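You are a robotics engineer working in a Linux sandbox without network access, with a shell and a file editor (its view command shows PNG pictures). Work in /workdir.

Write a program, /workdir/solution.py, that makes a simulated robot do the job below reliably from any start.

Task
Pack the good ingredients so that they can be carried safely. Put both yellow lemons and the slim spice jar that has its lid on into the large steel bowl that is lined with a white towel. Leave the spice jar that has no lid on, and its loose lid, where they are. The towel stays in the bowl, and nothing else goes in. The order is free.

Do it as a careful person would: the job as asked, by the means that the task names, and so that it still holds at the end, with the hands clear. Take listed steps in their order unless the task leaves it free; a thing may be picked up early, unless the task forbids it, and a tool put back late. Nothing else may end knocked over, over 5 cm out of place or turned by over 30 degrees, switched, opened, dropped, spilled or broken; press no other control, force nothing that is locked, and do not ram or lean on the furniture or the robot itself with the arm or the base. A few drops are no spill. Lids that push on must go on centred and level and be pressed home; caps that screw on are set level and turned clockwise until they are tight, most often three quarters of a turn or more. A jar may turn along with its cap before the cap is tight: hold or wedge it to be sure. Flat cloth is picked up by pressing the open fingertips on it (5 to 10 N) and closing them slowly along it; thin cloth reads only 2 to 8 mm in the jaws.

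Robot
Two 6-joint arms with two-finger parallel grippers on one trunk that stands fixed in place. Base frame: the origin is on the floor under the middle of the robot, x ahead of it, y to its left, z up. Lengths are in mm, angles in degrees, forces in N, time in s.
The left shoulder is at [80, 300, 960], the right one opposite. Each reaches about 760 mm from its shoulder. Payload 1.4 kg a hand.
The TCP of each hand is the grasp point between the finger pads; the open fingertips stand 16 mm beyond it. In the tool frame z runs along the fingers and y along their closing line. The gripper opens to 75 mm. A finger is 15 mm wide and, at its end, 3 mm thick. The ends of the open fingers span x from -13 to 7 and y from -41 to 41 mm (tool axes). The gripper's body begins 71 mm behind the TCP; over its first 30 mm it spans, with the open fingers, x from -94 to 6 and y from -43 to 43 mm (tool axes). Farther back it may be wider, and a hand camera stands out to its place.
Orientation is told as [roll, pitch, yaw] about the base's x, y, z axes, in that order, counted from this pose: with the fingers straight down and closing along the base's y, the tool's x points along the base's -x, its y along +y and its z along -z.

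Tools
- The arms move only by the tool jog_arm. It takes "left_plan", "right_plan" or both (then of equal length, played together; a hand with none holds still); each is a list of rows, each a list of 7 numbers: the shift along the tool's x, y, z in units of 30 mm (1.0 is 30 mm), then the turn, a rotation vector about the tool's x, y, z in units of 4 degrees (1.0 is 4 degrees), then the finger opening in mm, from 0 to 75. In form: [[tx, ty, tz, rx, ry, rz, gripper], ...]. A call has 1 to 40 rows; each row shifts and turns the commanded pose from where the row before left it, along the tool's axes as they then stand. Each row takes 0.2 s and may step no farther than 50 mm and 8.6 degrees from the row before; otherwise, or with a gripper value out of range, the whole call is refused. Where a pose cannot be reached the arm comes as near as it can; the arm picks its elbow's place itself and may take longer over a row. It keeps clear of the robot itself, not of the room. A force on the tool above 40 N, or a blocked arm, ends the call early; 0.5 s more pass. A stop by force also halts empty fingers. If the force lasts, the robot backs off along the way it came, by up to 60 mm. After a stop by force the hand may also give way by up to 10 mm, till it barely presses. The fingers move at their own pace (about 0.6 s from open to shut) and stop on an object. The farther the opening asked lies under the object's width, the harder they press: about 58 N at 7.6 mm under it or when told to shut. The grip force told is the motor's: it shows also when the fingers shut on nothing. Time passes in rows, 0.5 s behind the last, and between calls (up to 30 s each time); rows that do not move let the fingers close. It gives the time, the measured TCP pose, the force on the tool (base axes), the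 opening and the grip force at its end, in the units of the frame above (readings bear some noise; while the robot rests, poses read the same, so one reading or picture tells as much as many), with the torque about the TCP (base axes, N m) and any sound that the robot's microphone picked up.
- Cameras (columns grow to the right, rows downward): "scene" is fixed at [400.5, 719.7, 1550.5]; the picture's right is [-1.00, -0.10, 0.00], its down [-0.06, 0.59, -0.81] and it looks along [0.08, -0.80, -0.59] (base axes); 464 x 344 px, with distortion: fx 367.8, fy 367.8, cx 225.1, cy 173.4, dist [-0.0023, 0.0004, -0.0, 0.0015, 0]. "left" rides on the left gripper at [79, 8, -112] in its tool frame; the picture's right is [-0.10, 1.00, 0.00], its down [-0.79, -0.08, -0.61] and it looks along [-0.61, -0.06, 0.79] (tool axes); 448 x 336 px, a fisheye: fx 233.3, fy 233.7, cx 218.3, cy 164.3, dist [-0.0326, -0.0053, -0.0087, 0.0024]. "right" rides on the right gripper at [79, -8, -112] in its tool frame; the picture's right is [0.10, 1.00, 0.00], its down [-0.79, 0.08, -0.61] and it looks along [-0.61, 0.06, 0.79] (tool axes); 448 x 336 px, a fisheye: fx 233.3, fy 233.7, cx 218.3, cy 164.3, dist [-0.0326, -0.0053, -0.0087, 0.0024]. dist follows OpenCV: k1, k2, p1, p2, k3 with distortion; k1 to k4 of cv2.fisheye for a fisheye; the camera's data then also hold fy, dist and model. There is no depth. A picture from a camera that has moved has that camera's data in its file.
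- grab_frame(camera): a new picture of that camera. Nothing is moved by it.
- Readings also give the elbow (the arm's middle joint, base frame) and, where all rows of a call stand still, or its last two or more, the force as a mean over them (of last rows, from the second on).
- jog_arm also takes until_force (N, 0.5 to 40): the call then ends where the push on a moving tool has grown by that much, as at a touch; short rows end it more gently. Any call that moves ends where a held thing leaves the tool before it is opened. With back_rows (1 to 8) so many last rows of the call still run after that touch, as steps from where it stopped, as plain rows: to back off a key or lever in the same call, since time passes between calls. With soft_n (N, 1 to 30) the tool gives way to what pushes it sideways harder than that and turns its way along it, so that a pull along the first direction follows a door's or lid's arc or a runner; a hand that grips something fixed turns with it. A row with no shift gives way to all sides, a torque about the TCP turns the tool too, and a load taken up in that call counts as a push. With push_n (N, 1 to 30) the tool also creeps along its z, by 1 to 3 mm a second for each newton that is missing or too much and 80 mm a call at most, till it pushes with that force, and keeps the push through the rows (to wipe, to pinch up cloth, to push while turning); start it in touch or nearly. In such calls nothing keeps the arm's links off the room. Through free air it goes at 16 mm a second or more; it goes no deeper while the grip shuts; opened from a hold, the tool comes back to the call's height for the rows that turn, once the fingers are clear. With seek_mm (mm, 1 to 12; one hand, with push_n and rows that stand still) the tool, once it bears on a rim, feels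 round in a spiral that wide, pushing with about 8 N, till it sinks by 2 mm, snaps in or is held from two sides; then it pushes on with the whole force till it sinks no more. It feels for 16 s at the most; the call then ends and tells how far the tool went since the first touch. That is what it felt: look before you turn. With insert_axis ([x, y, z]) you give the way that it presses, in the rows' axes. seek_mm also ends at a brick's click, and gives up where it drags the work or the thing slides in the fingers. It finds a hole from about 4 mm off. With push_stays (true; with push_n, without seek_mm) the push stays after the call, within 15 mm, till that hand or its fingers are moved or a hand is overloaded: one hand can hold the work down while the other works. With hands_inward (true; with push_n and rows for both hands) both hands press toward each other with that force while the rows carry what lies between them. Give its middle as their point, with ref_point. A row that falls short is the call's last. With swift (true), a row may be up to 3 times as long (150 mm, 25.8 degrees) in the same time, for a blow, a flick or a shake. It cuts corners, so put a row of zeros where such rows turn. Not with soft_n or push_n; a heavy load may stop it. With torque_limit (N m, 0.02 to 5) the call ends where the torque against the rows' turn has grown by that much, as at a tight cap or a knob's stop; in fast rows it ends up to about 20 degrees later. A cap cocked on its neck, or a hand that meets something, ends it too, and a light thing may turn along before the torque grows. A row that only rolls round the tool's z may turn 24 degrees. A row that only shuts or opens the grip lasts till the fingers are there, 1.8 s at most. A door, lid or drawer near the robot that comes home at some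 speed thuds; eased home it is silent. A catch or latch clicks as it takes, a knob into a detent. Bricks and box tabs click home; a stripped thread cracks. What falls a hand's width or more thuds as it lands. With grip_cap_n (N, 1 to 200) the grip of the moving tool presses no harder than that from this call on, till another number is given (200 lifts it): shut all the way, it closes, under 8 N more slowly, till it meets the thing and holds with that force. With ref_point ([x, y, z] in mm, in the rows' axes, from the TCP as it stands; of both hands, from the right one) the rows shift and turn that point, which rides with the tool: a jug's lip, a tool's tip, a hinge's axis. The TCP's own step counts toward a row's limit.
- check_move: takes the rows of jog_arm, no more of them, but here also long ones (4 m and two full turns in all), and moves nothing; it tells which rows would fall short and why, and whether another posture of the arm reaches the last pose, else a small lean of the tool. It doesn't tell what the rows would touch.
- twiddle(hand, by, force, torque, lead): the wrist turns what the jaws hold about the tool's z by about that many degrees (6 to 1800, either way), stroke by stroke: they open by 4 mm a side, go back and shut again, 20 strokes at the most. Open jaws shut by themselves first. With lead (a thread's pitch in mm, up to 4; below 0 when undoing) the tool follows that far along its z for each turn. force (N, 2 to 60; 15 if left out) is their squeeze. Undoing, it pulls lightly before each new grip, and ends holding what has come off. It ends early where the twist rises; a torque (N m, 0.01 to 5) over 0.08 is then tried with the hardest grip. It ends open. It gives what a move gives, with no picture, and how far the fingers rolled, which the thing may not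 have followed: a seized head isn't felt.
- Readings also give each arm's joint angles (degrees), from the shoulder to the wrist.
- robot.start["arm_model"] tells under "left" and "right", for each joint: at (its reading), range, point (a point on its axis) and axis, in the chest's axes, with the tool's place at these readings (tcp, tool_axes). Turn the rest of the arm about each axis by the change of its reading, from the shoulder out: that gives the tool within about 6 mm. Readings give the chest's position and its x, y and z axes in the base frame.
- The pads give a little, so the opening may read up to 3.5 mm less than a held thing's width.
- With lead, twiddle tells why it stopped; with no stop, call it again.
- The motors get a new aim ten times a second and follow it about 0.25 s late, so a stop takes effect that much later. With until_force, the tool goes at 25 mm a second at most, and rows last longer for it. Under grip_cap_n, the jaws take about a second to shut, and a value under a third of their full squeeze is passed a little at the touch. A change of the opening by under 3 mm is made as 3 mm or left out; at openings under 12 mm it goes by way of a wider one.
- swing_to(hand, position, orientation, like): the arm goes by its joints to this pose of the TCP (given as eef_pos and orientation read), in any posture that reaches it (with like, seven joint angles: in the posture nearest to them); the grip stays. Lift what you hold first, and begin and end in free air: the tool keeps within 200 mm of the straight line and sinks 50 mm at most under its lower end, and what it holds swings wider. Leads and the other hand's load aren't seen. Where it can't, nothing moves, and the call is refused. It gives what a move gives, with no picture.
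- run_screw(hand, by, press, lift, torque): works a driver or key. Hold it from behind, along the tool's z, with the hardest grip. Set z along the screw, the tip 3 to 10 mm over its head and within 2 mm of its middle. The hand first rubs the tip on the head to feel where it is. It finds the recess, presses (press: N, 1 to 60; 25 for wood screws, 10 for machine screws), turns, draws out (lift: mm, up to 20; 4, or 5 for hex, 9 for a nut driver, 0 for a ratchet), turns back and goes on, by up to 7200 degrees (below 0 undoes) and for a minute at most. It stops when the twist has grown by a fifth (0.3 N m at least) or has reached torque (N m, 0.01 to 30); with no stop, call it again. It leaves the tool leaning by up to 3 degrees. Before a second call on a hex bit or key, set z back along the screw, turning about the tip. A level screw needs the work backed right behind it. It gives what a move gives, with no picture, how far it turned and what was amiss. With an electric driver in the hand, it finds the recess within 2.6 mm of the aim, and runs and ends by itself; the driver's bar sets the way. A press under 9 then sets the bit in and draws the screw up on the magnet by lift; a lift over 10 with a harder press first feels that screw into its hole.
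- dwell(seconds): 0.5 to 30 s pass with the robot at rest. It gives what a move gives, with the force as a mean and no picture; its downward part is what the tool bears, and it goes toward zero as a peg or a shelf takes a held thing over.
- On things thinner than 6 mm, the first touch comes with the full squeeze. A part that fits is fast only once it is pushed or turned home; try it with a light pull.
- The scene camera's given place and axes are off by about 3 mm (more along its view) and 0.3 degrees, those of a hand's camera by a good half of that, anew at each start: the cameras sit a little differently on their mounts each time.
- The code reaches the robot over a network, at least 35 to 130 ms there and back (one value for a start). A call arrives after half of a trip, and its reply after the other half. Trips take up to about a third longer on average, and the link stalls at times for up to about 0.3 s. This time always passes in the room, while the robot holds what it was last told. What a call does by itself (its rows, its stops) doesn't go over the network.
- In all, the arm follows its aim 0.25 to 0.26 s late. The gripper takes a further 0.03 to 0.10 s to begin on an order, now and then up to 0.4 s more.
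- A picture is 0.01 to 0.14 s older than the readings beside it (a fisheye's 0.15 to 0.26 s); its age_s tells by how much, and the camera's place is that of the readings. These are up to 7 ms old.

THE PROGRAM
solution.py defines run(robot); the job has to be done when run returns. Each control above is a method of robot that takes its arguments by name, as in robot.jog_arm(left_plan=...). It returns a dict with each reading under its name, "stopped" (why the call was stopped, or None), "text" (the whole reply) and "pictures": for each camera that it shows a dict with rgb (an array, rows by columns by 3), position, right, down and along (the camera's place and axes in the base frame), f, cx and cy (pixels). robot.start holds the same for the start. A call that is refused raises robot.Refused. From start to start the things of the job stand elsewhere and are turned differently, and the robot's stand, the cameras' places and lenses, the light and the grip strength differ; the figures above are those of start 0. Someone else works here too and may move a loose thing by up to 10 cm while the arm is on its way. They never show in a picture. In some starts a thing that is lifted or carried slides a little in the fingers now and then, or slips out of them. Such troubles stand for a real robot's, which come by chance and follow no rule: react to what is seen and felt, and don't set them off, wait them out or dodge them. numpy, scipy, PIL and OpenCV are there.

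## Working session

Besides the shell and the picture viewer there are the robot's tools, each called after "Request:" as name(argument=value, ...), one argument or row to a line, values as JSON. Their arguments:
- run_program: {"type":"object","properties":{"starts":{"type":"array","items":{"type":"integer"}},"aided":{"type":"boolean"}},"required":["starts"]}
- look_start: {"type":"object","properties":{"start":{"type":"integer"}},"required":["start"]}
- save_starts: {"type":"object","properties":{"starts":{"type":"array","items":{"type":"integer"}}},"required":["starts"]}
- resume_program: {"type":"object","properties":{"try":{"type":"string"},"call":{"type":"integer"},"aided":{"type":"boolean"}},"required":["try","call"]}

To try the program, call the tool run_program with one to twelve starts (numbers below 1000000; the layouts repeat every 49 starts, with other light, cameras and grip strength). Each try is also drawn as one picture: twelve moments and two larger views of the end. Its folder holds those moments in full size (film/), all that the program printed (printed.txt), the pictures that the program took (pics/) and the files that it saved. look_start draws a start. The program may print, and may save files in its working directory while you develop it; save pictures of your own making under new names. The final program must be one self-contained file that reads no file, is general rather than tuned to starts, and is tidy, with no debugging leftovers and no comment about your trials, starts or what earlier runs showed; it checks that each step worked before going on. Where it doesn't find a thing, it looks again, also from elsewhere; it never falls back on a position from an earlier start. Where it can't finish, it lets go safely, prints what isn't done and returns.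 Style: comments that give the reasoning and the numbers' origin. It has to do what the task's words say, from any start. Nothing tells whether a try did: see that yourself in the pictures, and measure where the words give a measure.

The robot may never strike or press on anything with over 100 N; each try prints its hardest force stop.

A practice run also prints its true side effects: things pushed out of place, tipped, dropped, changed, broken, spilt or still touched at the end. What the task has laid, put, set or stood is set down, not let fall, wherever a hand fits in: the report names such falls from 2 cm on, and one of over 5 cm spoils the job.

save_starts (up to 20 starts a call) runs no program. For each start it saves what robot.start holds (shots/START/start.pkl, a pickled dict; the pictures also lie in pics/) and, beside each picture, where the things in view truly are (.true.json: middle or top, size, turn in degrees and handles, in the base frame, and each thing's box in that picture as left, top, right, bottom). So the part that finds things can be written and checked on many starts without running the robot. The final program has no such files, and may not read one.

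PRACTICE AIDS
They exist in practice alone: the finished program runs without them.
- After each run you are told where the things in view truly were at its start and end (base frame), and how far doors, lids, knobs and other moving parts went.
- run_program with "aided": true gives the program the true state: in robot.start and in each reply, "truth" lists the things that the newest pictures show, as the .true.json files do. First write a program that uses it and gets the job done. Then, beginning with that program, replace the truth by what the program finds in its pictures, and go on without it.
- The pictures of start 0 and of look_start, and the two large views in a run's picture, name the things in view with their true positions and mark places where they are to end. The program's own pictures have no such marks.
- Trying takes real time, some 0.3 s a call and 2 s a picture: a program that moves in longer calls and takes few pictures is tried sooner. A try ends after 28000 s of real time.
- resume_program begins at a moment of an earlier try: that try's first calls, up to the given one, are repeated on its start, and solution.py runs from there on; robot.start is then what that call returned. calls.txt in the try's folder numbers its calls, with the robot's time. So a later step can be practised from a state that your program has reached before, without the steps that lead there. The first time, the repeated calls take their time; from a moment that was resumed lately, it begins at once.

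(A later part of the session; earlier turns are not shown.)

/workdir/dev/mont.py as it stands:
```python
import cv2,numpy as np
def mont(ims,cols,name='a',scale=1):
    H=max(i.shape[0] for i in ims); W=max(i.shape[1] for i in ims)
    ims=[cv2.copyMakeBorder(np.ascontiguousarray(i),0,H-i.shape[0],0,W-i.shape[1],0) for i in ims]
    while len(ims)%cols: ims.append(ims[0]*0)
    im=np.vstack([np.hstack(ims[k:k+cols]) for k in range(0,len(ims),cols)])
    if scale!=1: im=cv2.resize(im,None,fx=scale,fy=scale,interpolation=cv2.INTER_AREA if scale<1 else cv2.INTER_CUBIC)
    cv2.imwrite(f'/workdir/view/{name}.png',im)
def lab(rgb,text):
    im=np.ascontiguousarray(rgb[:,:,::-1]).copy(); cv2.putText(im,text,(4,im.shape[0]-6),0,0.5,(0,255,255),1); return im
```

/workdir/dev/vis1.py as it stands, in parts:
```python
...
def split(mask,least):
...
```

Request:
run_program(
  starts=[20001,20005,20010,20014,20019,20023,20027,20031,20035,20038,20042,20047],
)

```text
start 20001: the program ran to its end; ended at 253 s after 194 calls; force stops 0; side effects: none; picture: runs/029_start20001/film.png
truly, at the start (base frame, mm): oregano jar middle [526.0, 284.0, 925.0], turned 72.0 degrees; steel bowl top [630.0, 50.0, 879.0], turned -90.0 degrees; lemon middle [696.0, 280.0, 903.0]; lemon middle [499.0, -303.0, 903.0]; lid middle [526.0, 284.0, 969.0], turned 72.0 degrees; lid middle [750.0, -230.0, 884.0], turned -90.0 degrees; cumin jar middle [770.0, -150.0, 925.0], turned -90.0 degrees; white dish towel middle [626.0, 49.0, 919.0], its own corners [[582.0, 92.0, 892.0], [597.0, -3.0, 890.0], [688.0, 20.0, 919.0], [675.0, 128.0, 956.0]], 20% lying open; steel mixing bowl middle [630.0, 50.0, 937.0], turned -90.0 degrees
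truly, at the end (base frame, mm): oregano jar middle [677.0, 47.0, 920.0], turned -169.0 degrees; lemon middle [628.0, -13.0, 928.0]; lemon middle [611.0, 101.0, 926.0]; steel mixing bowl middle [630.0, 50.0, 937.0], turned -90.0 degrees
Done: both lemons and the closed jar were seen in the bowl.

start 20005: the program ran to its end; ended at 213 s after 172 calls; force stops 0; side effects: none; picture: runs/029_start20005/film.png
truly, at the start (base frame, mm): oregano jar middle [539.0, 316.0, 925.0], turned 31.0 degrees; lemon middle [668.0, 264.0, 903.0]; lemon middle [488.0, -263.0, 903.0]; lid middle [539.0, 316.0, 969.0], turned 31.0 degrees; white dish towel middle [576.0, 49.0, 919.0], its own corners [[532.0, 92.0, 892.0], [547.0, -3.0, 890.0], [638.0, 20.0, 919.0], [625.0, 128.0, 956.0]], 20% lying open; steel mixing bowl middle [580.0, 50.0, 937.0], turned -90.0 degrees; lid middle [700.0, -230.0, 884.0], turned -90.0 degrees; cumin jar middle [720.0, -150.0, 925.0], turned -90.0 degrees
truly, at the end (base frame, mm): oregano jar middle [601.0, 41.0, 918.0], turned -68.0 degrees; lemon middle [590.0, -16.0, 935.0]; lemon middle [577.0, 110.0, 931.0]; steel mixing bowl middle [580.0, 50.0, 937.0], turned -90.0 degrees; white dish towel middle [574.0, 51.0, 901.0], its own corners [[532.0, 84.0, 889.0], [546.0, 0.0, 887.0], [644.0, 16.0, 907.0], [572.0, 124.0, 903.0]], 21% lying open; lid middle [560.0, 24.0, 919.0], turned -68.0 degrees
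Done: both lemons and the closed jar were seen in the bowl.

start 20010: the program ran to its end; ended at 203 s after 158 calls; force stops 0; side effects: none; picture: runs/029_start20010/film.png
truly, at the start (base frame, mm): oregano jar middle [562.0, 280.0, 925.0], turned -84.0 degrees; lemon middle [572.0, 157.0, 903.0]; lemon middle [573.0, -380.0, 903.0]; lid middle [562.0, 280.0, 969.0], turned -84.0 degrees; white dish towel middle [576.0, -51.0, 919.0], its own corners [[532.0, -8.0, 892.0], [547.0, -103.0, 890.0], [638.0, -80.0, 919.0], [625.0, 28.0, 956.0]], 20% lying open; steel mixing bowl middle [580.0, -50.0, 937.0], turned -90.0 degrees; lid middle [700.0, -330.0, 884.0], turned -90.0 degrees; cumin jar middle [720.0, -250.0, 925.0], turned -90.0 degrees
truly, at the end (base frame, mm): oregano jar middle [606.0, -64.0, 921.0], turned 106.0 degrees; lemon middle [602.0, 7.0, 926.0]; lemon middle [537.0, -35.0, 935.0]; steel mixing bowl middle [581.0, -50.0, 937.0], turned -91.0 degrees; white dish towel middle [571.0, -54.0, 901.0], its own corners [[536.0, -12.0, 887.0], [548.0, -103.0, 889.0], [642.0, -88.0, 905.0], [576.0, 21.0, 911.0]], 21% lying open; lid middle [700.0, -330.0, 884.0], turned -90.0 degrees; cumin jar middle [720.0, -250.0, 925.0], turned -90.0 degrees
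Done: both lemons and the closed jar were seen in the bowl.

start 20014: the program ran to its end; ended at 204 s after 155 calls; force stops 0; side effects: none; picture: runs/029_start20014/film.png
truly, at the start (base frame, mm): oregano jar middle [485.0, 210.0, 925.0], turned 117.0 degrees; steel bowl top [580.0, -100.0, 879.0], turned -90.0 degrees; lemon middle [634.0, 265.0, 903.0]; lemon middle [505.0, -373.0, 903.0]; lid middle [485.0, 210.0, 969.0], turned 117.0 degrees; white dish towel middle [576.0, -101.0, 919.0], its own corners [[532.0, -58.0, 892.0], [547.0, -153.0, 890.0], [638.0, -130.0, 919.0], [625.0, -22.0, 956.0]], 20% lying open; steel mixing bowl middle [580.0, -100.0, 937.0], turned -90.0 degrees; cumin jar middle [720.0, -300.0, 925.0], turned -90.0 degrees
truly, at the end (base frame, mm): oregano jar middle [608.0, -118.0, 920.0], turned -78.0 degrees; lemon middle [613.0, -51.0, 924.0]; lemon middle [551.0, -59.0, 935.0]; lid middle [565.0, -128.0, 918.0], turned -78.0 degrees; steel mixing bowl middle [580.0, -98.0, 937.0], turned -92.0 degrees; white dish towel middle [567.0, -103.0, 902.0], its own corners [[529.0, -63.0, 890.0], [544.0, -153.0, 893.0], [635.0, -143.0, 900.0], [583.0, -24.0, 918.0]], 22% lying open; cumin jar middle [720.0, -300.0, 925.0], turned -90.0 degrees; lid middle [700.0, -380.0, 884.0], turned -90.0 degrees
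Done: both lemons and the closed jar were seen in the bowl.

start 20019: the program ran to its end; ended at 210 s after 161 calls; force stops 0; side effects: none; picture: runs/029_start20019/film.png
truly, at the start (base frame, mm): oregano jar middle [437.0, 297.0, 925.0], turned -67.0 degrees; steel bowl top [530.0, 0.0, 879.0], turned -90.0 degrees; lemon middle [538.0, 290.0, 903.0]; lemon middle [575.0, -271.0, 903.0]; lid middle [437.0, 297.0, 969.0], turned -67.0 degrees; white dish towel middle [526.0, -1.0, 919.0], its own corners [[482.0, 42.0, 892.0], [497.0, -53.0, 890.0], [588.0, -30.0, 919.0], [575.0, 78.0, 956.0]], 20% lying open; steel mixing bowl middle [530.0, 0.0, 937.0], turned -90.0 degrees; lid middle [650.0, -280.0, 884.0], turned -90.0 degrees; cumin jar middle [670.0, -200.0, 925.0], turned -90.0 degrees
truly, at the end (base frame, mm): oregano jar middle [546.0, -11.0, 916.0], turned 111.0 degrees; lemon middle [542.0, -67.0, 937.0]; lemon middle [512.0, 48.0, 937.0]; lid middle [504.0, -25.0, 920.0], turned 111.0 degrees; lid middle [650.0, -280.0, 884.0], turned -90.0 degrees; cumin jar middle [670.0, -200.0, 925.0], turned -90.0 degrees; steel mixing bowl middle [530.0, 0.0, 937.0], turned -90.0 degrees; white dish towel middle [521.0, 1.0, 901.0], its own corners [[481.0, 35.0, 888.0], [495.0, -49.0, 887.0], [590.0, -39.0, 904.0], [526.0, 83.0, 918.0]], 22% lying open
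Done: both lemons and the closed jar were seen in the bowl.

start 20023: the program ran to its end; ended at 211 s after 160 calls; force stops 0; side effects: none; picture: runs/029_start20023/film.png
truly, at the start (base frame, mm): oregano jar middle [576.0, 337.0, 925.0], turned -10.0 degrees; lemon middle [584.0, 205.0, 903.0]; lemon middle [505.0, -352.0, 903.0]; lid middle [576.0, 337.0, 969.0], turned -10.0 degrees; lid middle [700.0, -280.0, 884.0], turned -90.0 degrees; white dish towel middle [576.0, -1.0, 919.0], its own corners [[532.0, 42.0, 892.0], [547.0, -53.0, 890.0], [638.0, -30.0, 919.0], [625.0, 78.0, 956.0]], 20% lying open; steel mixing bowl middle [580.0, 0.0, 937.0], turned -90.0 degrees; cumin jar middle [720.0, -200.0, 925.0], turned -90.0 degrees
truly, at the end (base frame, mm): oregano jar middle [609.0, -4.0, 923.0], turned -49.0 degrees; steel bowl top [581.0, 1.0, 879.0], turned -92.0 degrees; lemon middle [608.0, -64.0, 937.0]; lemon middle [571.0, 59.0, 928.0]; lid middle [569.0, -23.0, 919.0], turned -49.0 degrees; lid middle [700.0, -280.0, 884.0], turned -90.0 degrees; steel mixing bowl middle [581.0, 1.0, 937.0], turned -92.0 degrees
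Done: both lemons and the closed jar were seen in the bowl.

start 20027: the program ran to its end; ended at 200 s after 168 calls; force stops 0; side effects: none; picture: runs/029_start20027/film.png
truly, at the start (base frame, mm): oregano jar middle [493.0, 200.0, 925.0], turned -34.0 degrees; lemon middle [697.0, 263.0, 903.0]; lemon middle [627.0, -378.0, 903.0]; lid middle [493.0, 200.0, 969.0], turned -34.0 degrees; white dish towel middle [626.0, -51.0, 919.0], its own corners [[582.0, -8.0, 892.0], [597.0, -103.0, 890.0], [688.0, -80.0, 919.0], [675.0, 28.0, 956.0]], 20% lying open; steel mixing bowl middle [630.0, -50.0, 937.0], turned -90.0 degrees; lid middle [750.0, -330.0, 884.0], turned -90.0 degrees; cumin jar middle [770.0, -250.0, 925.0], turned -90.0 degrees
truly, at the end (base frame, mm): oregano jar middle [660.0, -59.0, 918.0], turned 43.0 degrees; lemon middle [619.0, -114.0, 935.0]; lemon middle [638.0, 15.0, 931.0]; steel mixing bowl middle [630.0, -50.0, 937.0], turned -90.0 degrees
Done: both lemons and the closed jar were seen in the bowl.

start 20031: the program ran to its end; ended at 210 s after 161 calls; force stops 0; side effects: none; picture: runs/029_start20031/film.png
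truly, at the start (base frame, mm): oregano jar middle [486.0, 247.0, 925.0], turned 122.0 degrees; lemon middle [638.0, 326.0, 903.0]; lemon middle [528.0, -278.0, 903.0]; lid middle [486.0, 247.0, 969.0], turned 122.0 degrees; lid middle [700.0, -280.0, 884.0], turned -90.0 degrees; white dish towel middle [576.0, -1.0, 919.0], its own corners [[532.0, 42.0, 892.0], [547.0, -53.0, 890.0], [638.0, -30.0, 919.0], [625.0, 78.0, 956.0]], 20% lying open; steel mixing bowl middle [580.0, 0.0, 937.0], turned -90.0 degrees; cumin jar middle [720.0, -200.0, 925.0], turned -90.0 degrees
truly, at the end (base frame, mm): oregano jar middle [609.0, 18.0, 923.0], turned 162.0 degrees; lemon middle [565.0, -58.0, 927.0]; lemon middle [577.0, 66.0, 932.0]; lid middle [700.0, -280.0, 884.0], turned -90.0 degrees; lid middle [571.0, -5.0, 918.0], turned 162.0 degrees; steel mixing bowl middle [581.0, 1.0, 937.0], turned -91.0 degrees
Done: both lemons and the closed jar were seen in the bowl.

start 20035: the program ran to its end; ended at 199 s after 160 calls; force stops 0; side effects: none; picture: runs/029_start20035/film.png
truly, at the start (base frame, mm): oregano jar middle [506.0, 296.0, 925.0], turned 50.0 degrees; lemon middle [690.0, 273.0, 903.0]; lemon middle [547.0, -253.0, 903.0]; lid middle [506.0, 296.0, 969.0], turned 50.0 degrees; white dish towel middle [626.0, -51.0, 919.0], its own corners [[582.0, -8.0, 892.0], [597.0, -103.0, 890.0], [688.0, -80.0, 919.0], [675.0, 28.0, 956.0]], 20% lying open; steel mixing bowl middle [630.0, -50.0, 937.0], turned -90.0 degrees; lid middle [750.0, -330.0, 884.0], turned -90.0 degrees; cumin jar middle [770.0, -250.0, 925.0], turned -90.0 degrees
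truly, at the end (base frame, mm): oregano jar middle [661.0, -44.0, 924.0], turned -72.0 degrees; lemon middle [614.0, -109.0, 926.0]; lemon middle [648.0, 12.0, 930.0]; lid middle [619.0, -58.0, 919.0], turned -72.0 degrees; steel mixing bowl middle [630.0, -50.0, 937.0], turned -90.0 degrees
Done: both lemons and the closed jar were seen in the bowl.

start 20038: the program ran to its end; ended at 191 s after 164 calls; force stops 0; side effects: none; picture: runs/029_start20038/film.png
truly, at the start (base frame, mm): oregano jar middle [548.0, 274.0, 925.0], turned -92.0 degrees; lemon middle [752.0, 199.0, 903.0]; lemon middle [705.0, -299.0, 903.0]; lid middle [548.0, 274.0, 969.0], turned -92.0 degrees; lid middle [800.0, -280.0, 884.0], turned -90.0 degrees; white dish towel middle [676.0, -1.0, 919.0], its own corners [[632.0, 42.0, 892.0], [647.0, -53.0, 890.0], [738.0, -30.0, 919.0], [725.0, 78.0, 956.0]], 20% lying open; steel mixing bowl middle [680.0, 0.0, 937.0], turned -90.0 degrees; cumin jar middle [820.0, -200.0, 925.0], turned -90.0 degrees
truly, at the end (base frame, mm): oregano jar middle [707.0, 7.0, 923.0], turned 109.0 degrees; steel bowl top [680.0, 0.0, 879.0], turned -90.0 degrees; lemon middle [682.0, -61.0, 929.0]; lemon middle [691.0, 61.0, 928.0]
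Done: both lemons and the closed jar were seen in the bowl.

start 20042: the program ran to its end; ended at 201 s after 158 calls; force stops 0; side effects: none; picture: runs/029_start20042/film.png
truly, at the start (base frame, mm): oregano jar middle [466.0, 260.0, 925.0], turned 105.0 degrees; steel bowl top [580.0, 0.0, 879.0], turned -90.0 degrees; lemon middle [565.0, 235.0, 903.0]; lemon middle [549.0, -310.0, 903.0]; lid middle [466.0, 260.0, 969.0], turned 105.0 degrees; lid middle [700.0, -280.0, 884.0], turned -90.0 degrees; white dish towel middle [576.0, -1.0, 919.0], its own corners [[532.0, 42.0, 892.0], [547.0, -53.0, 890.0], [638.0, -30.0, 919.0], [625.0, 78.0, 956.0]], 20% lying open; steel mixing bowl middle [580.0, 0.0, 937.0], turned -90.0 degrees; cumin jar middle [720.0, -200.0, 925.0], turned -90.0 degrees
truly, at the end (base frame, mm): oregano jar middle [586.0, -19.0, 918.0], turned -84.0 degrees; lemon middle [611.0, 60.0, 943.0]; lemon middle [545.0, 33.0, 935.0]; lid middle [557.0, -52.0, 913.0], turned -84.0 degrees; lid middle [700.0, -280.0, 884.0], turned -90.0 degrees; steel mixing bowl middle [580.0, 0.0, 937.0], turned -90.0 degrees
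Done: both lemons and the closed jar were seen in the bowl.

start 20047: the program ran to its end; ended at 210 s after 159 calls; force stops 0; side effects: none; picture: runs/029_start20047/film.png
truly, at the start (base frame, mm): oregano jar middle [515.0, 234.0, 925.0], turned -101.0 degrees; lemon middle [663.0, 303.0, 903.0]; lemon middle [534.0, -373.0, 903.0]; lid middle [515.0, 234.0, 969.0], turned -101.0 degrees; steel mixing bowl middle [580.0, 0.0, 937.0], turned -90.0 degrees
truly, at the end (base frame, mm): oregano jar middle [608.0, -4.0, 921.0], turned 110.0 degrees; lemon middle [525.0, -14.0, 932.0]; lemon middle [582.0, 55.0, 930.0]; lid middle [700.0, -280.0, 884.0], turned -90.0 degrees
truly, parts that move: induction plate power key slides from 0 (shut) to 2 (open) mm: -0 at the start, -0 to -0 on the way, -0 at the end; induction plate minus key slides from 0 (shut) to 2 (open) mm: -0 at the start, -0 to -0 on the way, -0 at the end; induction plate plus key slides from 0 (shut) to 2 (open) mm: -0 at the start, -0 to -0 on the way, -0 at the end
Done: both lemons and the closed jar were seen in the bowl.
```

View /workdir/runs/029_start20001/film.png

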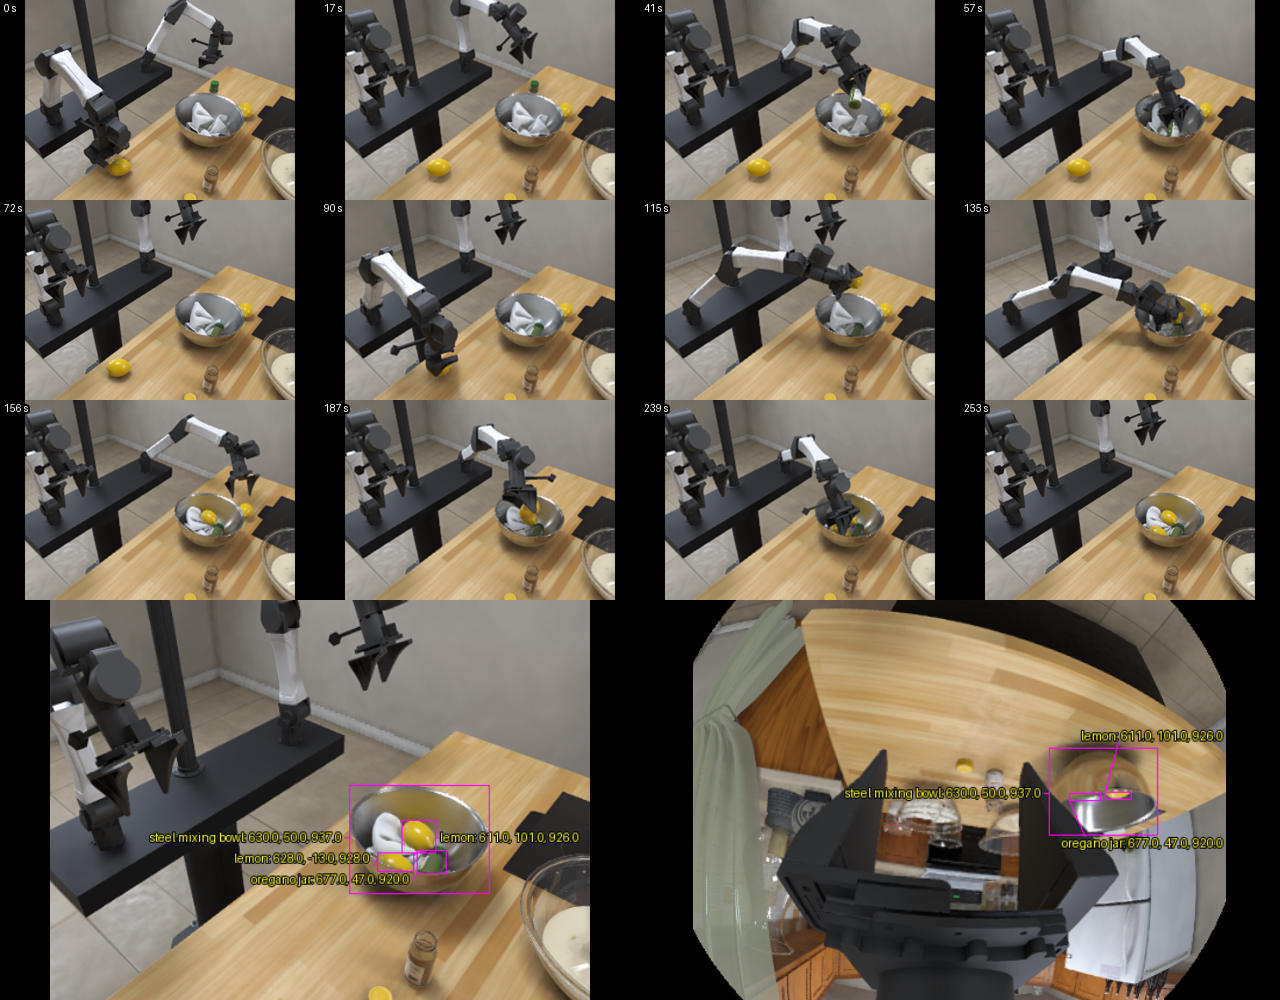

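```bash
cd /workdir; cat runs/029_start*/printed.txt | sort | uniq -c; ls runs/029_start20001 runs/029_start20001/pics | head -70 | tr '\n' ' '
```

```text
     12 Done: both lemons and the closed jar were seen in the bowl.
runs/029_start20001: calls.txt film film.png pics printed.txt solution.py  runs/029_start20001/pics: 000_left.json 000_left.png 000_right.json 000_right.png 000_scene.json 000_scene.png 006_scene.json 006_scene.png 007_left.json 007_left.png 008_right.json 008_right.png 012_left.json 012_left.png 016_left.json 016_left.png 021_left.json 021_left.png 027_left.json 027_left.png 033_left.json 033_left.png 060_left.json 060_left.png 063_scene.json 063_scene.png 064_left.json 064_left.png 065_right.json 065_right.png 069_right.json 069_right.png 073_right.json 073_right.png 078_right.json 078_right.png 087_right.json 087_right.png 091_right.json 091_right.png 098_right.json 098_right.png 127_right.json 127_right.png 130_scene.json 130_scene.png 131_left.json 131_left.png 132_right.json 132_right.png 136_left.json 136_left.png 141_left.json 141_left.png 144_left.json 144_left.png 152_left.json 152_left.png 157_left.json 157_left.png 161_left.json 
```

```bash
cd /workdir/dev; cat > h6.py <<'E'
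import glob,sys,os
from mont import *
from PIL import Image
import numpy as np
ims=[]
for d in sorted(glob.glob(f'/workdir/runs/{sys.argv[1]}')):
    P=sorted(glob.glob(d+'/pics/*.png')); k=max(i for i,p in enumerate(P) if 'scene' in p)
    ims.append(lab(np.array(Image.open(P[k-1]).convert('RGB')),d.split('_')[-1]+' '+os.path.basename(P[k-1])))
mont(ims,4)
E
python3 h6.py '029_*' && echo ok
```

```text
ok
```

View /workdir/view/a.png

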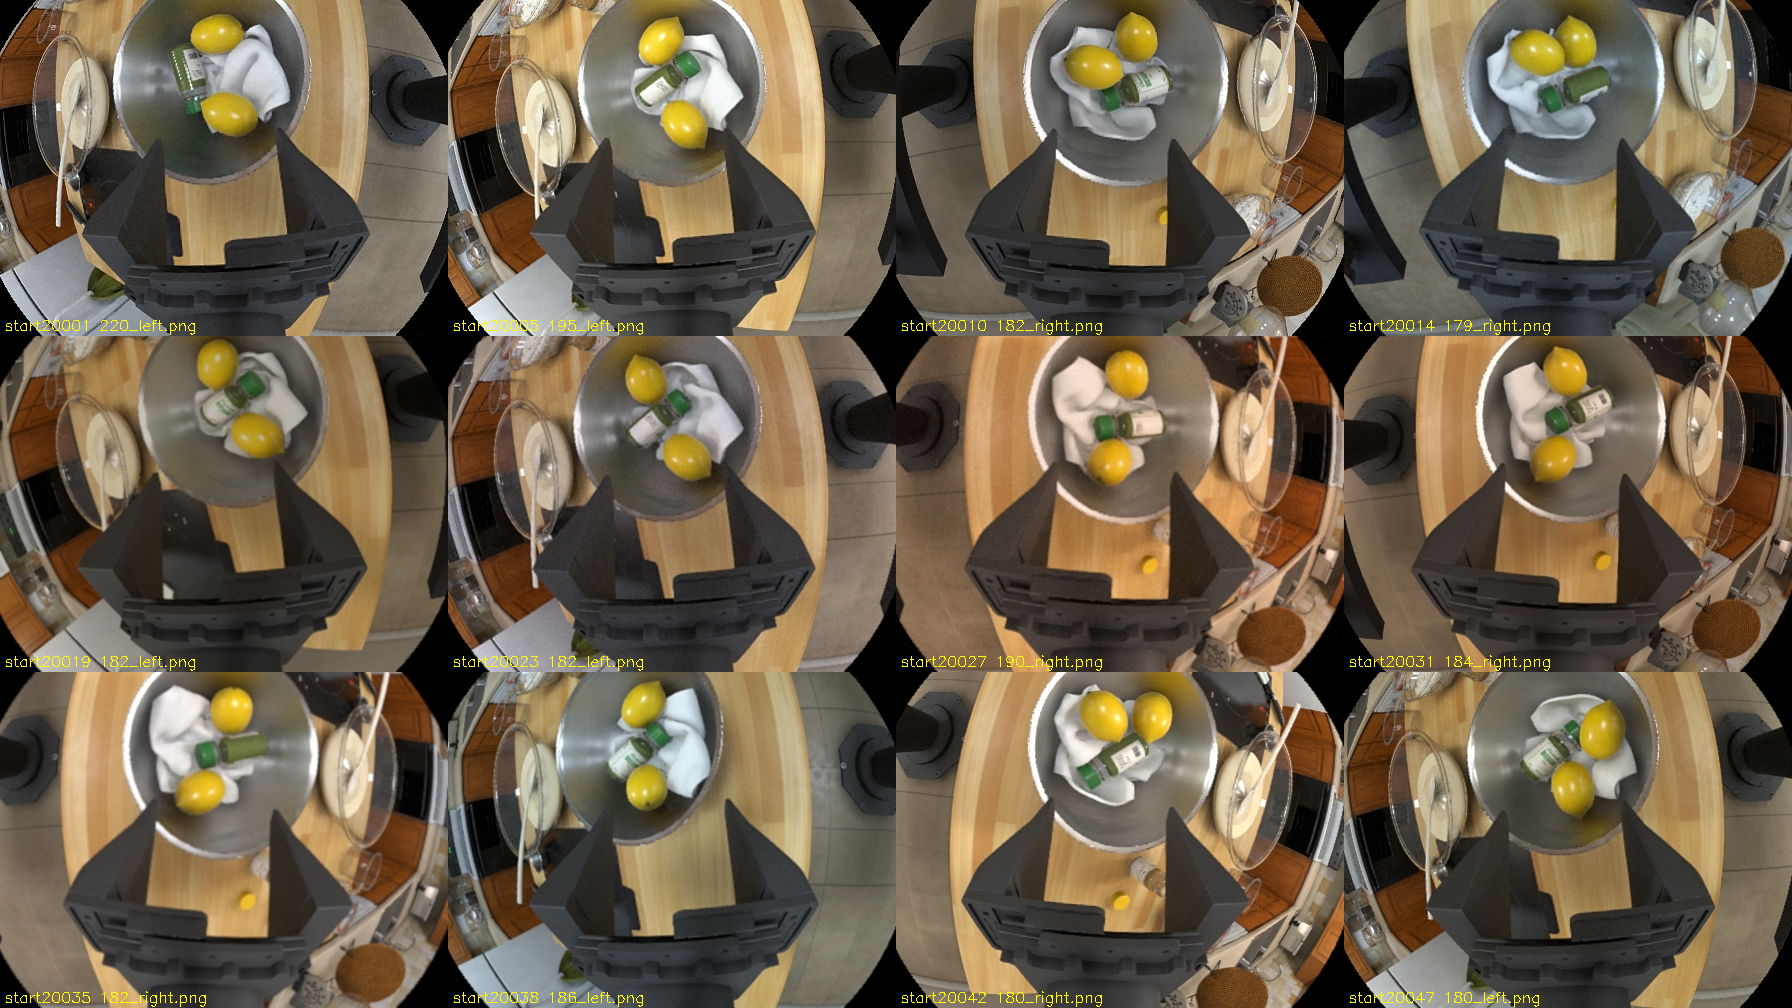

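Request:
run_program(
  starts=[34300,34302,34303,34304,34305,34307,34308,34310,34311,34312,34314,34315],
)

```text
start 34300: the program ran to its end; ended at 212 s after 164 calls; force stops 0; side effects: none; picture: runs/030_start34300/film.png
truly, at the start (base frame, mm): oregano jar middle [510.0, 147.0, 925.0], turned 143.0 degrees; lemon middle [599.0, 295.0, 903.0]; lemon middle [452.0, -379.0, 903.0]; lid middle [510.0, 147.0, 969.0], turned 143.0 degrees; white dish towel middle [576.0, -51.0, 919.0], its own corners [[532.0, -8.0, 892.0], [547.0, -103.0, 890.0], [638.0, -80.0, 919.0], [625.0, 28.0, 956.0]], 20% lying open; steel mixing bowl middle [580.0, -50.0, 937.0], turned -90.0 degrees; lid middle [700.0, -330.0, 884.0], turned -90.0 degrees; cumin jar middle [720.0, -250.0, 925.0], turned -90.0 degrees
truly, at the end (base frame, mm): oregano jar middle [613.0, -64.0, 922.0], turned -79.0 degrees; steel bowl top [580.0, -50.0, 879.0], turned -90.0 degrees; lemon middle [612.0, 2.0, 927.0]; lemon middle [546.0, -35.0, 933.0]; lid middle [571.0, -79.0, 918.0], turned -79.0 degrees; steel mixing bowl middle [580.0, -50.0, 937.0], turned -90.0 degrees; white dish towel middle [569.0, -53.0, 901.0], its own corners [[537.0, -15.0, 884.0], [548.0, -104.0, 890.0], [638.0, -92.0, 903.0], [582.0, 19.0, 914.0]], 21% lying open; lid middle [700.0, -330.0, 884.0], turned -90.0 degrees; cumin jar middle [720.0, -250.0, 925.0], turned -90.0 degrees
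Done: both lemons and the closed jar were seen in the bowl.

start 34302: the program ran to its end; ended at 198 s after 163 calls; force stops 0; side effects: none; picture: runs/030_start34302/film.png
truly, at the start (base frame, mm): oregano jar middle [483.0, 331.0, 925.0], turned -154.0 degrees; steel bowl top [630.0, 50.0, 879.0], turned -90.0 degrees; lemon middle [697.0, 318.0, 903.0]; lemon middle [542.0, -224.0, 903.0]; lid middle [483.0, 331.0, 969.0], turned -154.0 degrees; cumin jar middle [770.0, -150.0, 925.0], turned -90.0 degrees; white dish towel middle [626.0, 49.0, 919.0], its own corners [[582.0, 92.0, 892.0], [597.0, -3.0, 890.0], [688.0, 20.0, 919.0], [675.0, 128.0, 956.0]], 20% lying open; steel mixing bowl middle [630.0, 50.0, 937.0], turned -90.0 degrees
truly, at the end (base frame, mm): oregano jar middle [654.0, 42.0, 920.0], turned 120.0 degrees; lemon middle [654.0, -17.0, 936.0]; lemon middle [652.0, 106.0, 926.0]; steel mixing bowl middle [630.0, 50.0, 937.0], turned -90.0 degrees; white dish towel middle [616.0, 48.0, 904.0], its own corners [[585.0, 89.0, 889.0], [594.0, -3.0, 891.0], [693.0, 17.0, 905.0], [627.0, 114.0, 909.0]], 22% lying open
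truly, parts that move: induction plate power key slides from 0 (shut) to 2 (open) mm: -0 at the start, -0 to -0 on the way, -0 at the end; induction plate minus key slides from 0 (shut) to 2 (open) mm: -0 at the start, -0 to -0 on the way, -0 at the end; induction plate plus key slides from 0 (shut) to 2 (open) mm: -0 at the start, -0 to -0 on the way, -0 at the end
Done: both lemons and the closed jar were seen in the bowl.

start 34303: the program ran to its end; ended at 206 s after 161 calls; force stops 0; side effects: none; picture: runs/030_start34303/film.png
truly, at the start (base frame, mm): oregano jar middle [598.0, 195.0, 925.0], turned 115.0 degrees; lemon middle [599.0, 270.0, 903.0]; lemon middle [517.0, -336.0, 903.0]; white dish towel middle [526.0, -51.0, 919.0], its own corners [[482.0, -8.0, 892.0], [497.0, -103.0, 890.0], [588.0, -80.0, 919.0], [575.0, 28.0, 956.0]], 20% lying open; steel mixing bowl middle [530.0, -50.0, 937.0], turned -90.0 degrees; lid middle [598.0, 195.0, 969.0], turned 115.0 degrees; lid middle [650.0, -330.0, 884.0], turned -90.0 degrees; cumin jar middle [670.0, -250.0, 925.0], turned -90.0 degrees
truly, at the end (base frame, mm): oregano jar middle [544.0, -65.0, 919.0], turned -56.0 degrees; lemon middle [558.0, 4.0, 927.0]; lemon middle [499.0, -20.0, 935.0]; lid middle [501.0, -76.0, 922.0], turned -56.0 degrees; steel mixing bowl middle [528.0, -48.0, 937.0], turned -94.0 degrees; white dish towel middle [518.0, -50.0, 901.0], its own corners [[485.0, -14.0, 888.0], [495.0, -101.0, 889.0], [586.0, -92.0, 904.0], [533.0, 31.0, 919.0]], 21% lying open; lid middle [650.0, -330.0, 884.0], turned -90.0 degrees; cumin jar middle [670.0, -250.0, 925.0], turned -90.0 degrees
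truly, parts that move: induction plate minus key slides from 0 (shut) to 2 (open) mm: -0 at the start, -0 to -0 on the way, -0 at the end; induction plate plus key slides from 0 (shut) to 2 (open) mm: -0 at the start, -0 to -0 on the way, -0 at the end; induction plate power key slides from 0 (shut) to 2 (open) mm: -0 at the start, -0 to -0 on the way, -0 at the end
Done: both lemons and the closed jar were seen in the bowl.

start 34304: the program ran to its end; ended at 229 s after 191 calls; force stops 0; side effects: none; picture: runs/030_start34304/film.png
truly, at the start (base frame, mm): oregano jar middle [492.0, 296.0, 925.0], turned 48.0 degrees; steel bowl top [630.0, 0.0, 879.0], turned -90.0 degrees; lemon middle [652.0, 306.0, 903.0]; lemon middle [563.0, -303.0, 903.0]; lid middle [492.0, 296.0, 969.0], turned 48.0 degrees; lid middle [750.0, -280.0, 884.0], turned -90.0 degrees; white dish towel middle [626.0, -1.0, 919.0], its own corners [[582.0, 42.0, 892.0], [597.0, -53.0, 890.0], [688.0, -30.0, 919.0], [675.0, 78.0, 956.0]], 20% lying open; steel mixing bowl middle [630.0, 0.0, 937.0], turned -90.0 degrees; cumin jar middle [770.0, -200.0, 925.0], turned -90.0 degrees
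truly, at the end (base frame, mm): oregano jar middle [661.0, -3.0, 919.0], turned -56.0 degrees; lemon middle [607.0, -67.0, 936.0]; lemon middle [625.0, 67.0, 933.0]
Done: both lemons and the closed jar were seen in the bowl.

start 34305: the program ran to its end; ended at 206 s after 158 calls; force stops 0; side effects: none; picture: runs/030_start34305/film.png
truly, at the start (base frame, mm): oregano jar middle [457.0, 303.0, 925.0], turned 35.0 degrees; steel bowl top [530.0, 50.0, 879.0], turned -90.0 degrees; lemon middle [613.0, 245.0, 903.0]; lemon middle [393.0, -218.0, 903.0]; lid middle [457.0, 303.0, 969.0], turned 35.0 degrees; lid middle [650.0, -230.0, 884.0], turned -90.0 degrees; white dish towel middle [526.0, 49.0, 919.0], its own corners [[482.0, 92.0, 892.0], [497.0, -3.0, 890.0], [588.0, 20.0, 919.0], [575.0, 128.0, 956.0]], 20% lying open; steel mixing bowl middle [530.0, 50.0, 937.0], turned -90.0 degrees; cumin jar middle [670.0, -150.0, 925.0], turned -90.0 degrees
truly, at the end (base frame, mm): oregano jar middle [548.0, 46.0, 922.0], turned -63.0 degrees; lemon middle [553.0, -16.0, 937.0]; lemon middle [497.0, 83.0, 935.0]; steel mixing bowl middle [530.0, 50.0, 937.0], turned -90.0 degrees; lid middle [509.0, 25.0, 922.0], turned -63.0 degrees; white dish towel middle [524.0, 49.0, 900.0], its own corners [[494.0, 89.0, 882.0], [497.0, -2.0, 889.0], [590.0, 11.0, 907.0], [541.0, 136.0, 927.0]], 22% lying open; lid middle [650.0, -230.0, 884.0], turned -90.0 degrees; cumin jar middle [670.0, -150.0, 925.0], turned -90.0 degrees
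Done: both lemons and the closed jar were seen in the bowl.

start 34307: the program ran to its end; ended at 198 s after 161 calls; force stops 0; side effects: none; picture: runs/030_start34307/film.png
truly, at the start (base frame, mm): oregano jar middle [565.0, 218.0, 925.0], turned 47.0 degrees; steel bowl top [630.0, 0.0, 879.0], turned -90.0 degrees; lemon middle [709.0, 244.0, 903.0]; lemon middle [615.0, -279.0, 903.0]; lid middle [565.0, 218.0, 969.0], turned 47.0 degrees; lid middle [750.0, -280.0, 884.0], turned -90.0 degrees; white dish towel middle [626.0, -1.0, 919.0], its own corners [[582.0, 42.0, 892.0], [597.0, -53.0, 890.0], [688.0, -30.0, 919.0], [675.0, 78.0, 956.0]], 20% lying open; steel mixing bowl middle [630.0, 0.0, 937.0], turned -90.0 degrees; cumin jar middle [770.0, -200.0, 925.0], turned -90.0 degrees
truly, at the end (base frame, mm): oregano jar middle [656.0, -7.0, 919.0], turned -68.0 degrees; lemon middle [622.0, -66.0, 934.0]; lemon middle [631.0, 62.0, 926.0]
Done: both lemons and the closed jar were seen in the bowl.

start 34308: the program ran to its end; ended at 214 s after 163 calls; force stops 0; side effects: none; picture: runs/030_start34308/film.png
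truly, at the start (base frame, mm): oregano jar middle [387.0, 272.0, 925.0], turned -26.0 degrees; steel bowl top [530.0, 0.0, 879.0], turned -90.0 degrees; lemon middle [549.0, 336.0, 903.0]; lemon middle [574.0, -242.0, 903.0]; lid middle [387.0, 272.0, 969.0], turned -26.0 degrees; white dish towel middle [526.0, -1.0, 919.0], its own corners [[482.0, 42.0, 892.0], [497.0, -53.0, 890.0], [588.0, -30.0, 919.0], [575.0, 78.0, 956.0]], 20% lying open; steel mixing bowl middle [530.0, 0.0, 937.0], turned -90.0 degrees; lid middle [650.0, -280.0, 884.0], turned -90.0 degrees; cumin jar middle [670.0, -200.0, 925.0], turned -90.0 degrees
truly, at the end (base frame, mm): oregano jar middle [546.0, -11.0, 917.0], turned 125.0 degrees; lemon middle [540.0, -67.0, 937.0]; lemon middle [513.0, 60.0, 933.0]; lid middle [504.0, -24.0, 920.0], turned 125.0 degrees; lid middle [650.0, -280.0, 884.0], turned -90.0 degrees; cumin jar middle [670.0, -200.0, 925.0], turned -90.0 degrees; steel mixing bowl middle [530.0, 0.0, 937.0], turned -90.0 degrees; white dish towel middle [522.0, 0.0, 901.0], its own corners [[483.0, 30.0, 888.0], [495.0, -49.0, 887.0], [590.0, -40.0, 904.0], [523.0, 79.0, 908.0]], 22% lying open
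Done: both lemons and the closed jar were seen in the bowl.

start 34310: the program ran to its end; ended at 213 s after 167 calls; force stops 0; side effects: none; picture: runs/030_start34310/film.png
truly, at the start (base frame, mm): oregano jar middle [530.0, 266.0, 925.0], turned -31.0 degrees; steel bowl top [630.0, 0.0, 879.0], turned -90.0 degrees; lemon middle [651.0, 253.0, 903.0]; lemon middle [554.0, -299.0, 903.0]; lid middle [530.0, 266.0, 969.0], turned -31.0 degrees; lid middle [750.0, -280.0, 884.0], turned -90.0 degrees; white dish towel middle [626.0, -1.0, 919.0], its own corners [[582.0, 42.0, 892.0], [597.0, -53.0, 890.0], [688.0, -30.0, 919.0], [675.0, 78.0, 956.0]], 20% lying open; steel mixing bowl middle [630.0, 0.0, 937.0], turned -90.0 degrees; cumin jar middle [770.0, -200.0, 925.0], turned -90.0 degrees
truly, at the end (base frame, mm): oregano jar middle [646.0, -3.0, 913.0], turned -65.0 degrees; lemon middle [628.0, 54.0, 920.0]; lemon middle [678.0, -55.0, 939.0]
Done: both lemons and the closed jar were seen in the bowl.

start 34311: the program ran to its end; ended at 202 s after 155 calls; force stops 0; side effects: none; picture: runs/030_start34311/film.png
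truly, at the start (base frame, mm): oregano jar middle [456.0, 279.0, 925.0], turned 107.0 degrees; steel bowl top [580.0, 50.0, 879.0], turned -90.0 degrees; lemon middle [570.0, 308.0, 903.0]; lemon middle [454.0, -270.0, 903.0]; lid middle [456.0, 279.0, 969.0], turned 107.0 degrees; white dish towel middle [576.0, 49.0, 919.0], its own corners [[532.0, 92.0, 892.0], [547.0, -3.0, 890.0], [638.0, 20.0, 919.0], [625.0, 128.0, 956.0]], 20% lying open; steel mixing bowl middle [580.0, 50.0, 937.0], turned -90.0 degrees; cumin jar middle [720.0, -150.0, 925.0], turned -90.0 degrees
truly, at the end (base frame, mm): oregano jar middle [606.0, 40.0, 919.0], turned -59.0 degrees; lemon middle [523.0, 23.0, 945.0]; lemon middle [581.0, 108.0, 931.0]; steel mixing bowl middle [580.0, 50.0, 937.0], turned -90.0 degrees; white dish towel middle [574.0, 49.0, 902.0], its own corners [[535.0, 84.0, 887.0], [548.0, -2.0, 887.0], [643.0, 15.0, 912.0], [576.0, 126.0, 904.0]], 21% lying open; lid middle [568.0, 17.0, 917.0], turned -59.0 degrees; lid middle [700.0, -230.0, 884.0], turned -90.0 degrees
Done: both lemons and the closed jar were seen in the bowl.

start 34312: the program ran to its end; ended at 215 s after 158 calls; force stops 0; side effects: none; picture: runs/030_start34312/film.png
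truly, at the start (base frame, mm): oregano jar middle [442.0, 191.0, 925.0], turned -148.0 degrees; lemon middle [582.0, 215.0, 903.0]; lemon middle [521.0, -319.0, 903.0]; lid middle [442.0, 191.0, 969.0], turned -148.0 degrees; white dish towel middle [576.0, -1.0, 919.0], its own corners [[532.0, 42.0, 892.0], [547.0, -53.0, 890.0], [638.0, -30.0, 919.0], [625.0, 78.0, 956.0]], 20% lying open; steel mixing bowl middle [580.0, 0.0, 937.0], turned -90.0 degrees; cumin jar middle [720.0, -200.0, 925.0], turned -90.0 degrees
truly, at the end (base frame, mm): oregano jar middle [609.0, 9.0, 922.0], turned 115.0 degrees; lemon middle [561.0, -62.0, 933.0]; lemon middle [591.0, 63.0, 928.0]; lid middle [569.0, -11.0, 919.0], turned 115.0 degrees; lid middle [700.0, -280.0, 884.0], turned -90.0 degrees
Done: both lemons and the closed jar were seen in the bowl.

start 34314: the program ran to its end; ended at 209 s after 168 calls; force stops 0; side effects: none; picture: runs/030_start34314/film.png
truly, at the start (base frame, mm): oregano jar middle [494.0, 159.0, 925.0], turned -100.0 degrees; lemon middle [691.0, 188.0, 903.0]; lemon middle [585.0, -328.0, 903.0]; lid middle [494.0, 159.0, 969.0], turned -100.0 degrees; white dish towel middle [626.0, -51.0, 919.0], its own corners [[582.0, -8.0, 892.0], [597.0, -103.0, 890.0], [688.0, -80.0, 919.0], [675.0, 28.0, 956.0]], 20% lying open; steel mixing bowl middle [630.0, -50.0, 937.0], turned -90.0 degrees; lid middle [750.0, -330.0, 884.0], turned -90.0 degrees; cumin jar middle [770.0, -250.0, 925.0], turned -90.0 degrees
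truly, at the end (base frame, mm): oregano jar middle [656.0, -54.0, 918.0], turned 106.0 degrees; steel bowl top [630.0, -50.0, 879.0], turned -89.0 degrees; lemon middle [628.0, -116.0, 931.0]; lemon middle [635.0, 13.0, 932.0]; lid middle [615.0, -69.0, 911.0], turned 106.0 degrees
Done: both lemons and the closed jar were seen in the bowl.

start 34315: the program ran to its end; ended at 201 s after 165 calls; force stops 0; side effects: none; picture: runs/030_start34315/film.png
truly, at the start (base frame, mm): oregano jar middle [529.0, 289.0, 925.0], turned -138.0 degrees; lemon middle [640.0, 251.0, 903.0]; lemon middle [606.0, -343.0, 903.0]; lid middle [529.0, 289.0, 969.0], turned -138.0 degrees; lid middle [700.0, -280.0, 884.0], turned -90.0 degrees; white dish towel middle [576.0, -1.0, 919.0], its own corners [[532.0, 42.0, 892.0], [547.0, -53.0, 890.0], [638.0, -30.0, 919.0], [625.0, 78.0, 956.0]], 20% lying open; steel mixing bowl middle [580.0, 0.0, 937.0], turned -90.0 degrees; cumin jar middle [720.0, -200.0, 925.0], turned -90.0 degrees
truly, at the end (base frame, mm): oregano jar middle [610.0, -2.0, 924.0], turned 109.0 degrees; lemon middle [603.0, 55.0, 923.0]; lemon middle [596.0, -62.0, 935.0]; lid middle [568.0, -14.0, 918.0], turned 109.0 degrees; lid middle [700.0, -280.0, 884.0], turned -90.0 degrees; steel mixing bowl middle [580.0, 1.0, 937.0], turned -91.0 degrees
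Done: both lemons and the closed jar were seen in the bowl.
```

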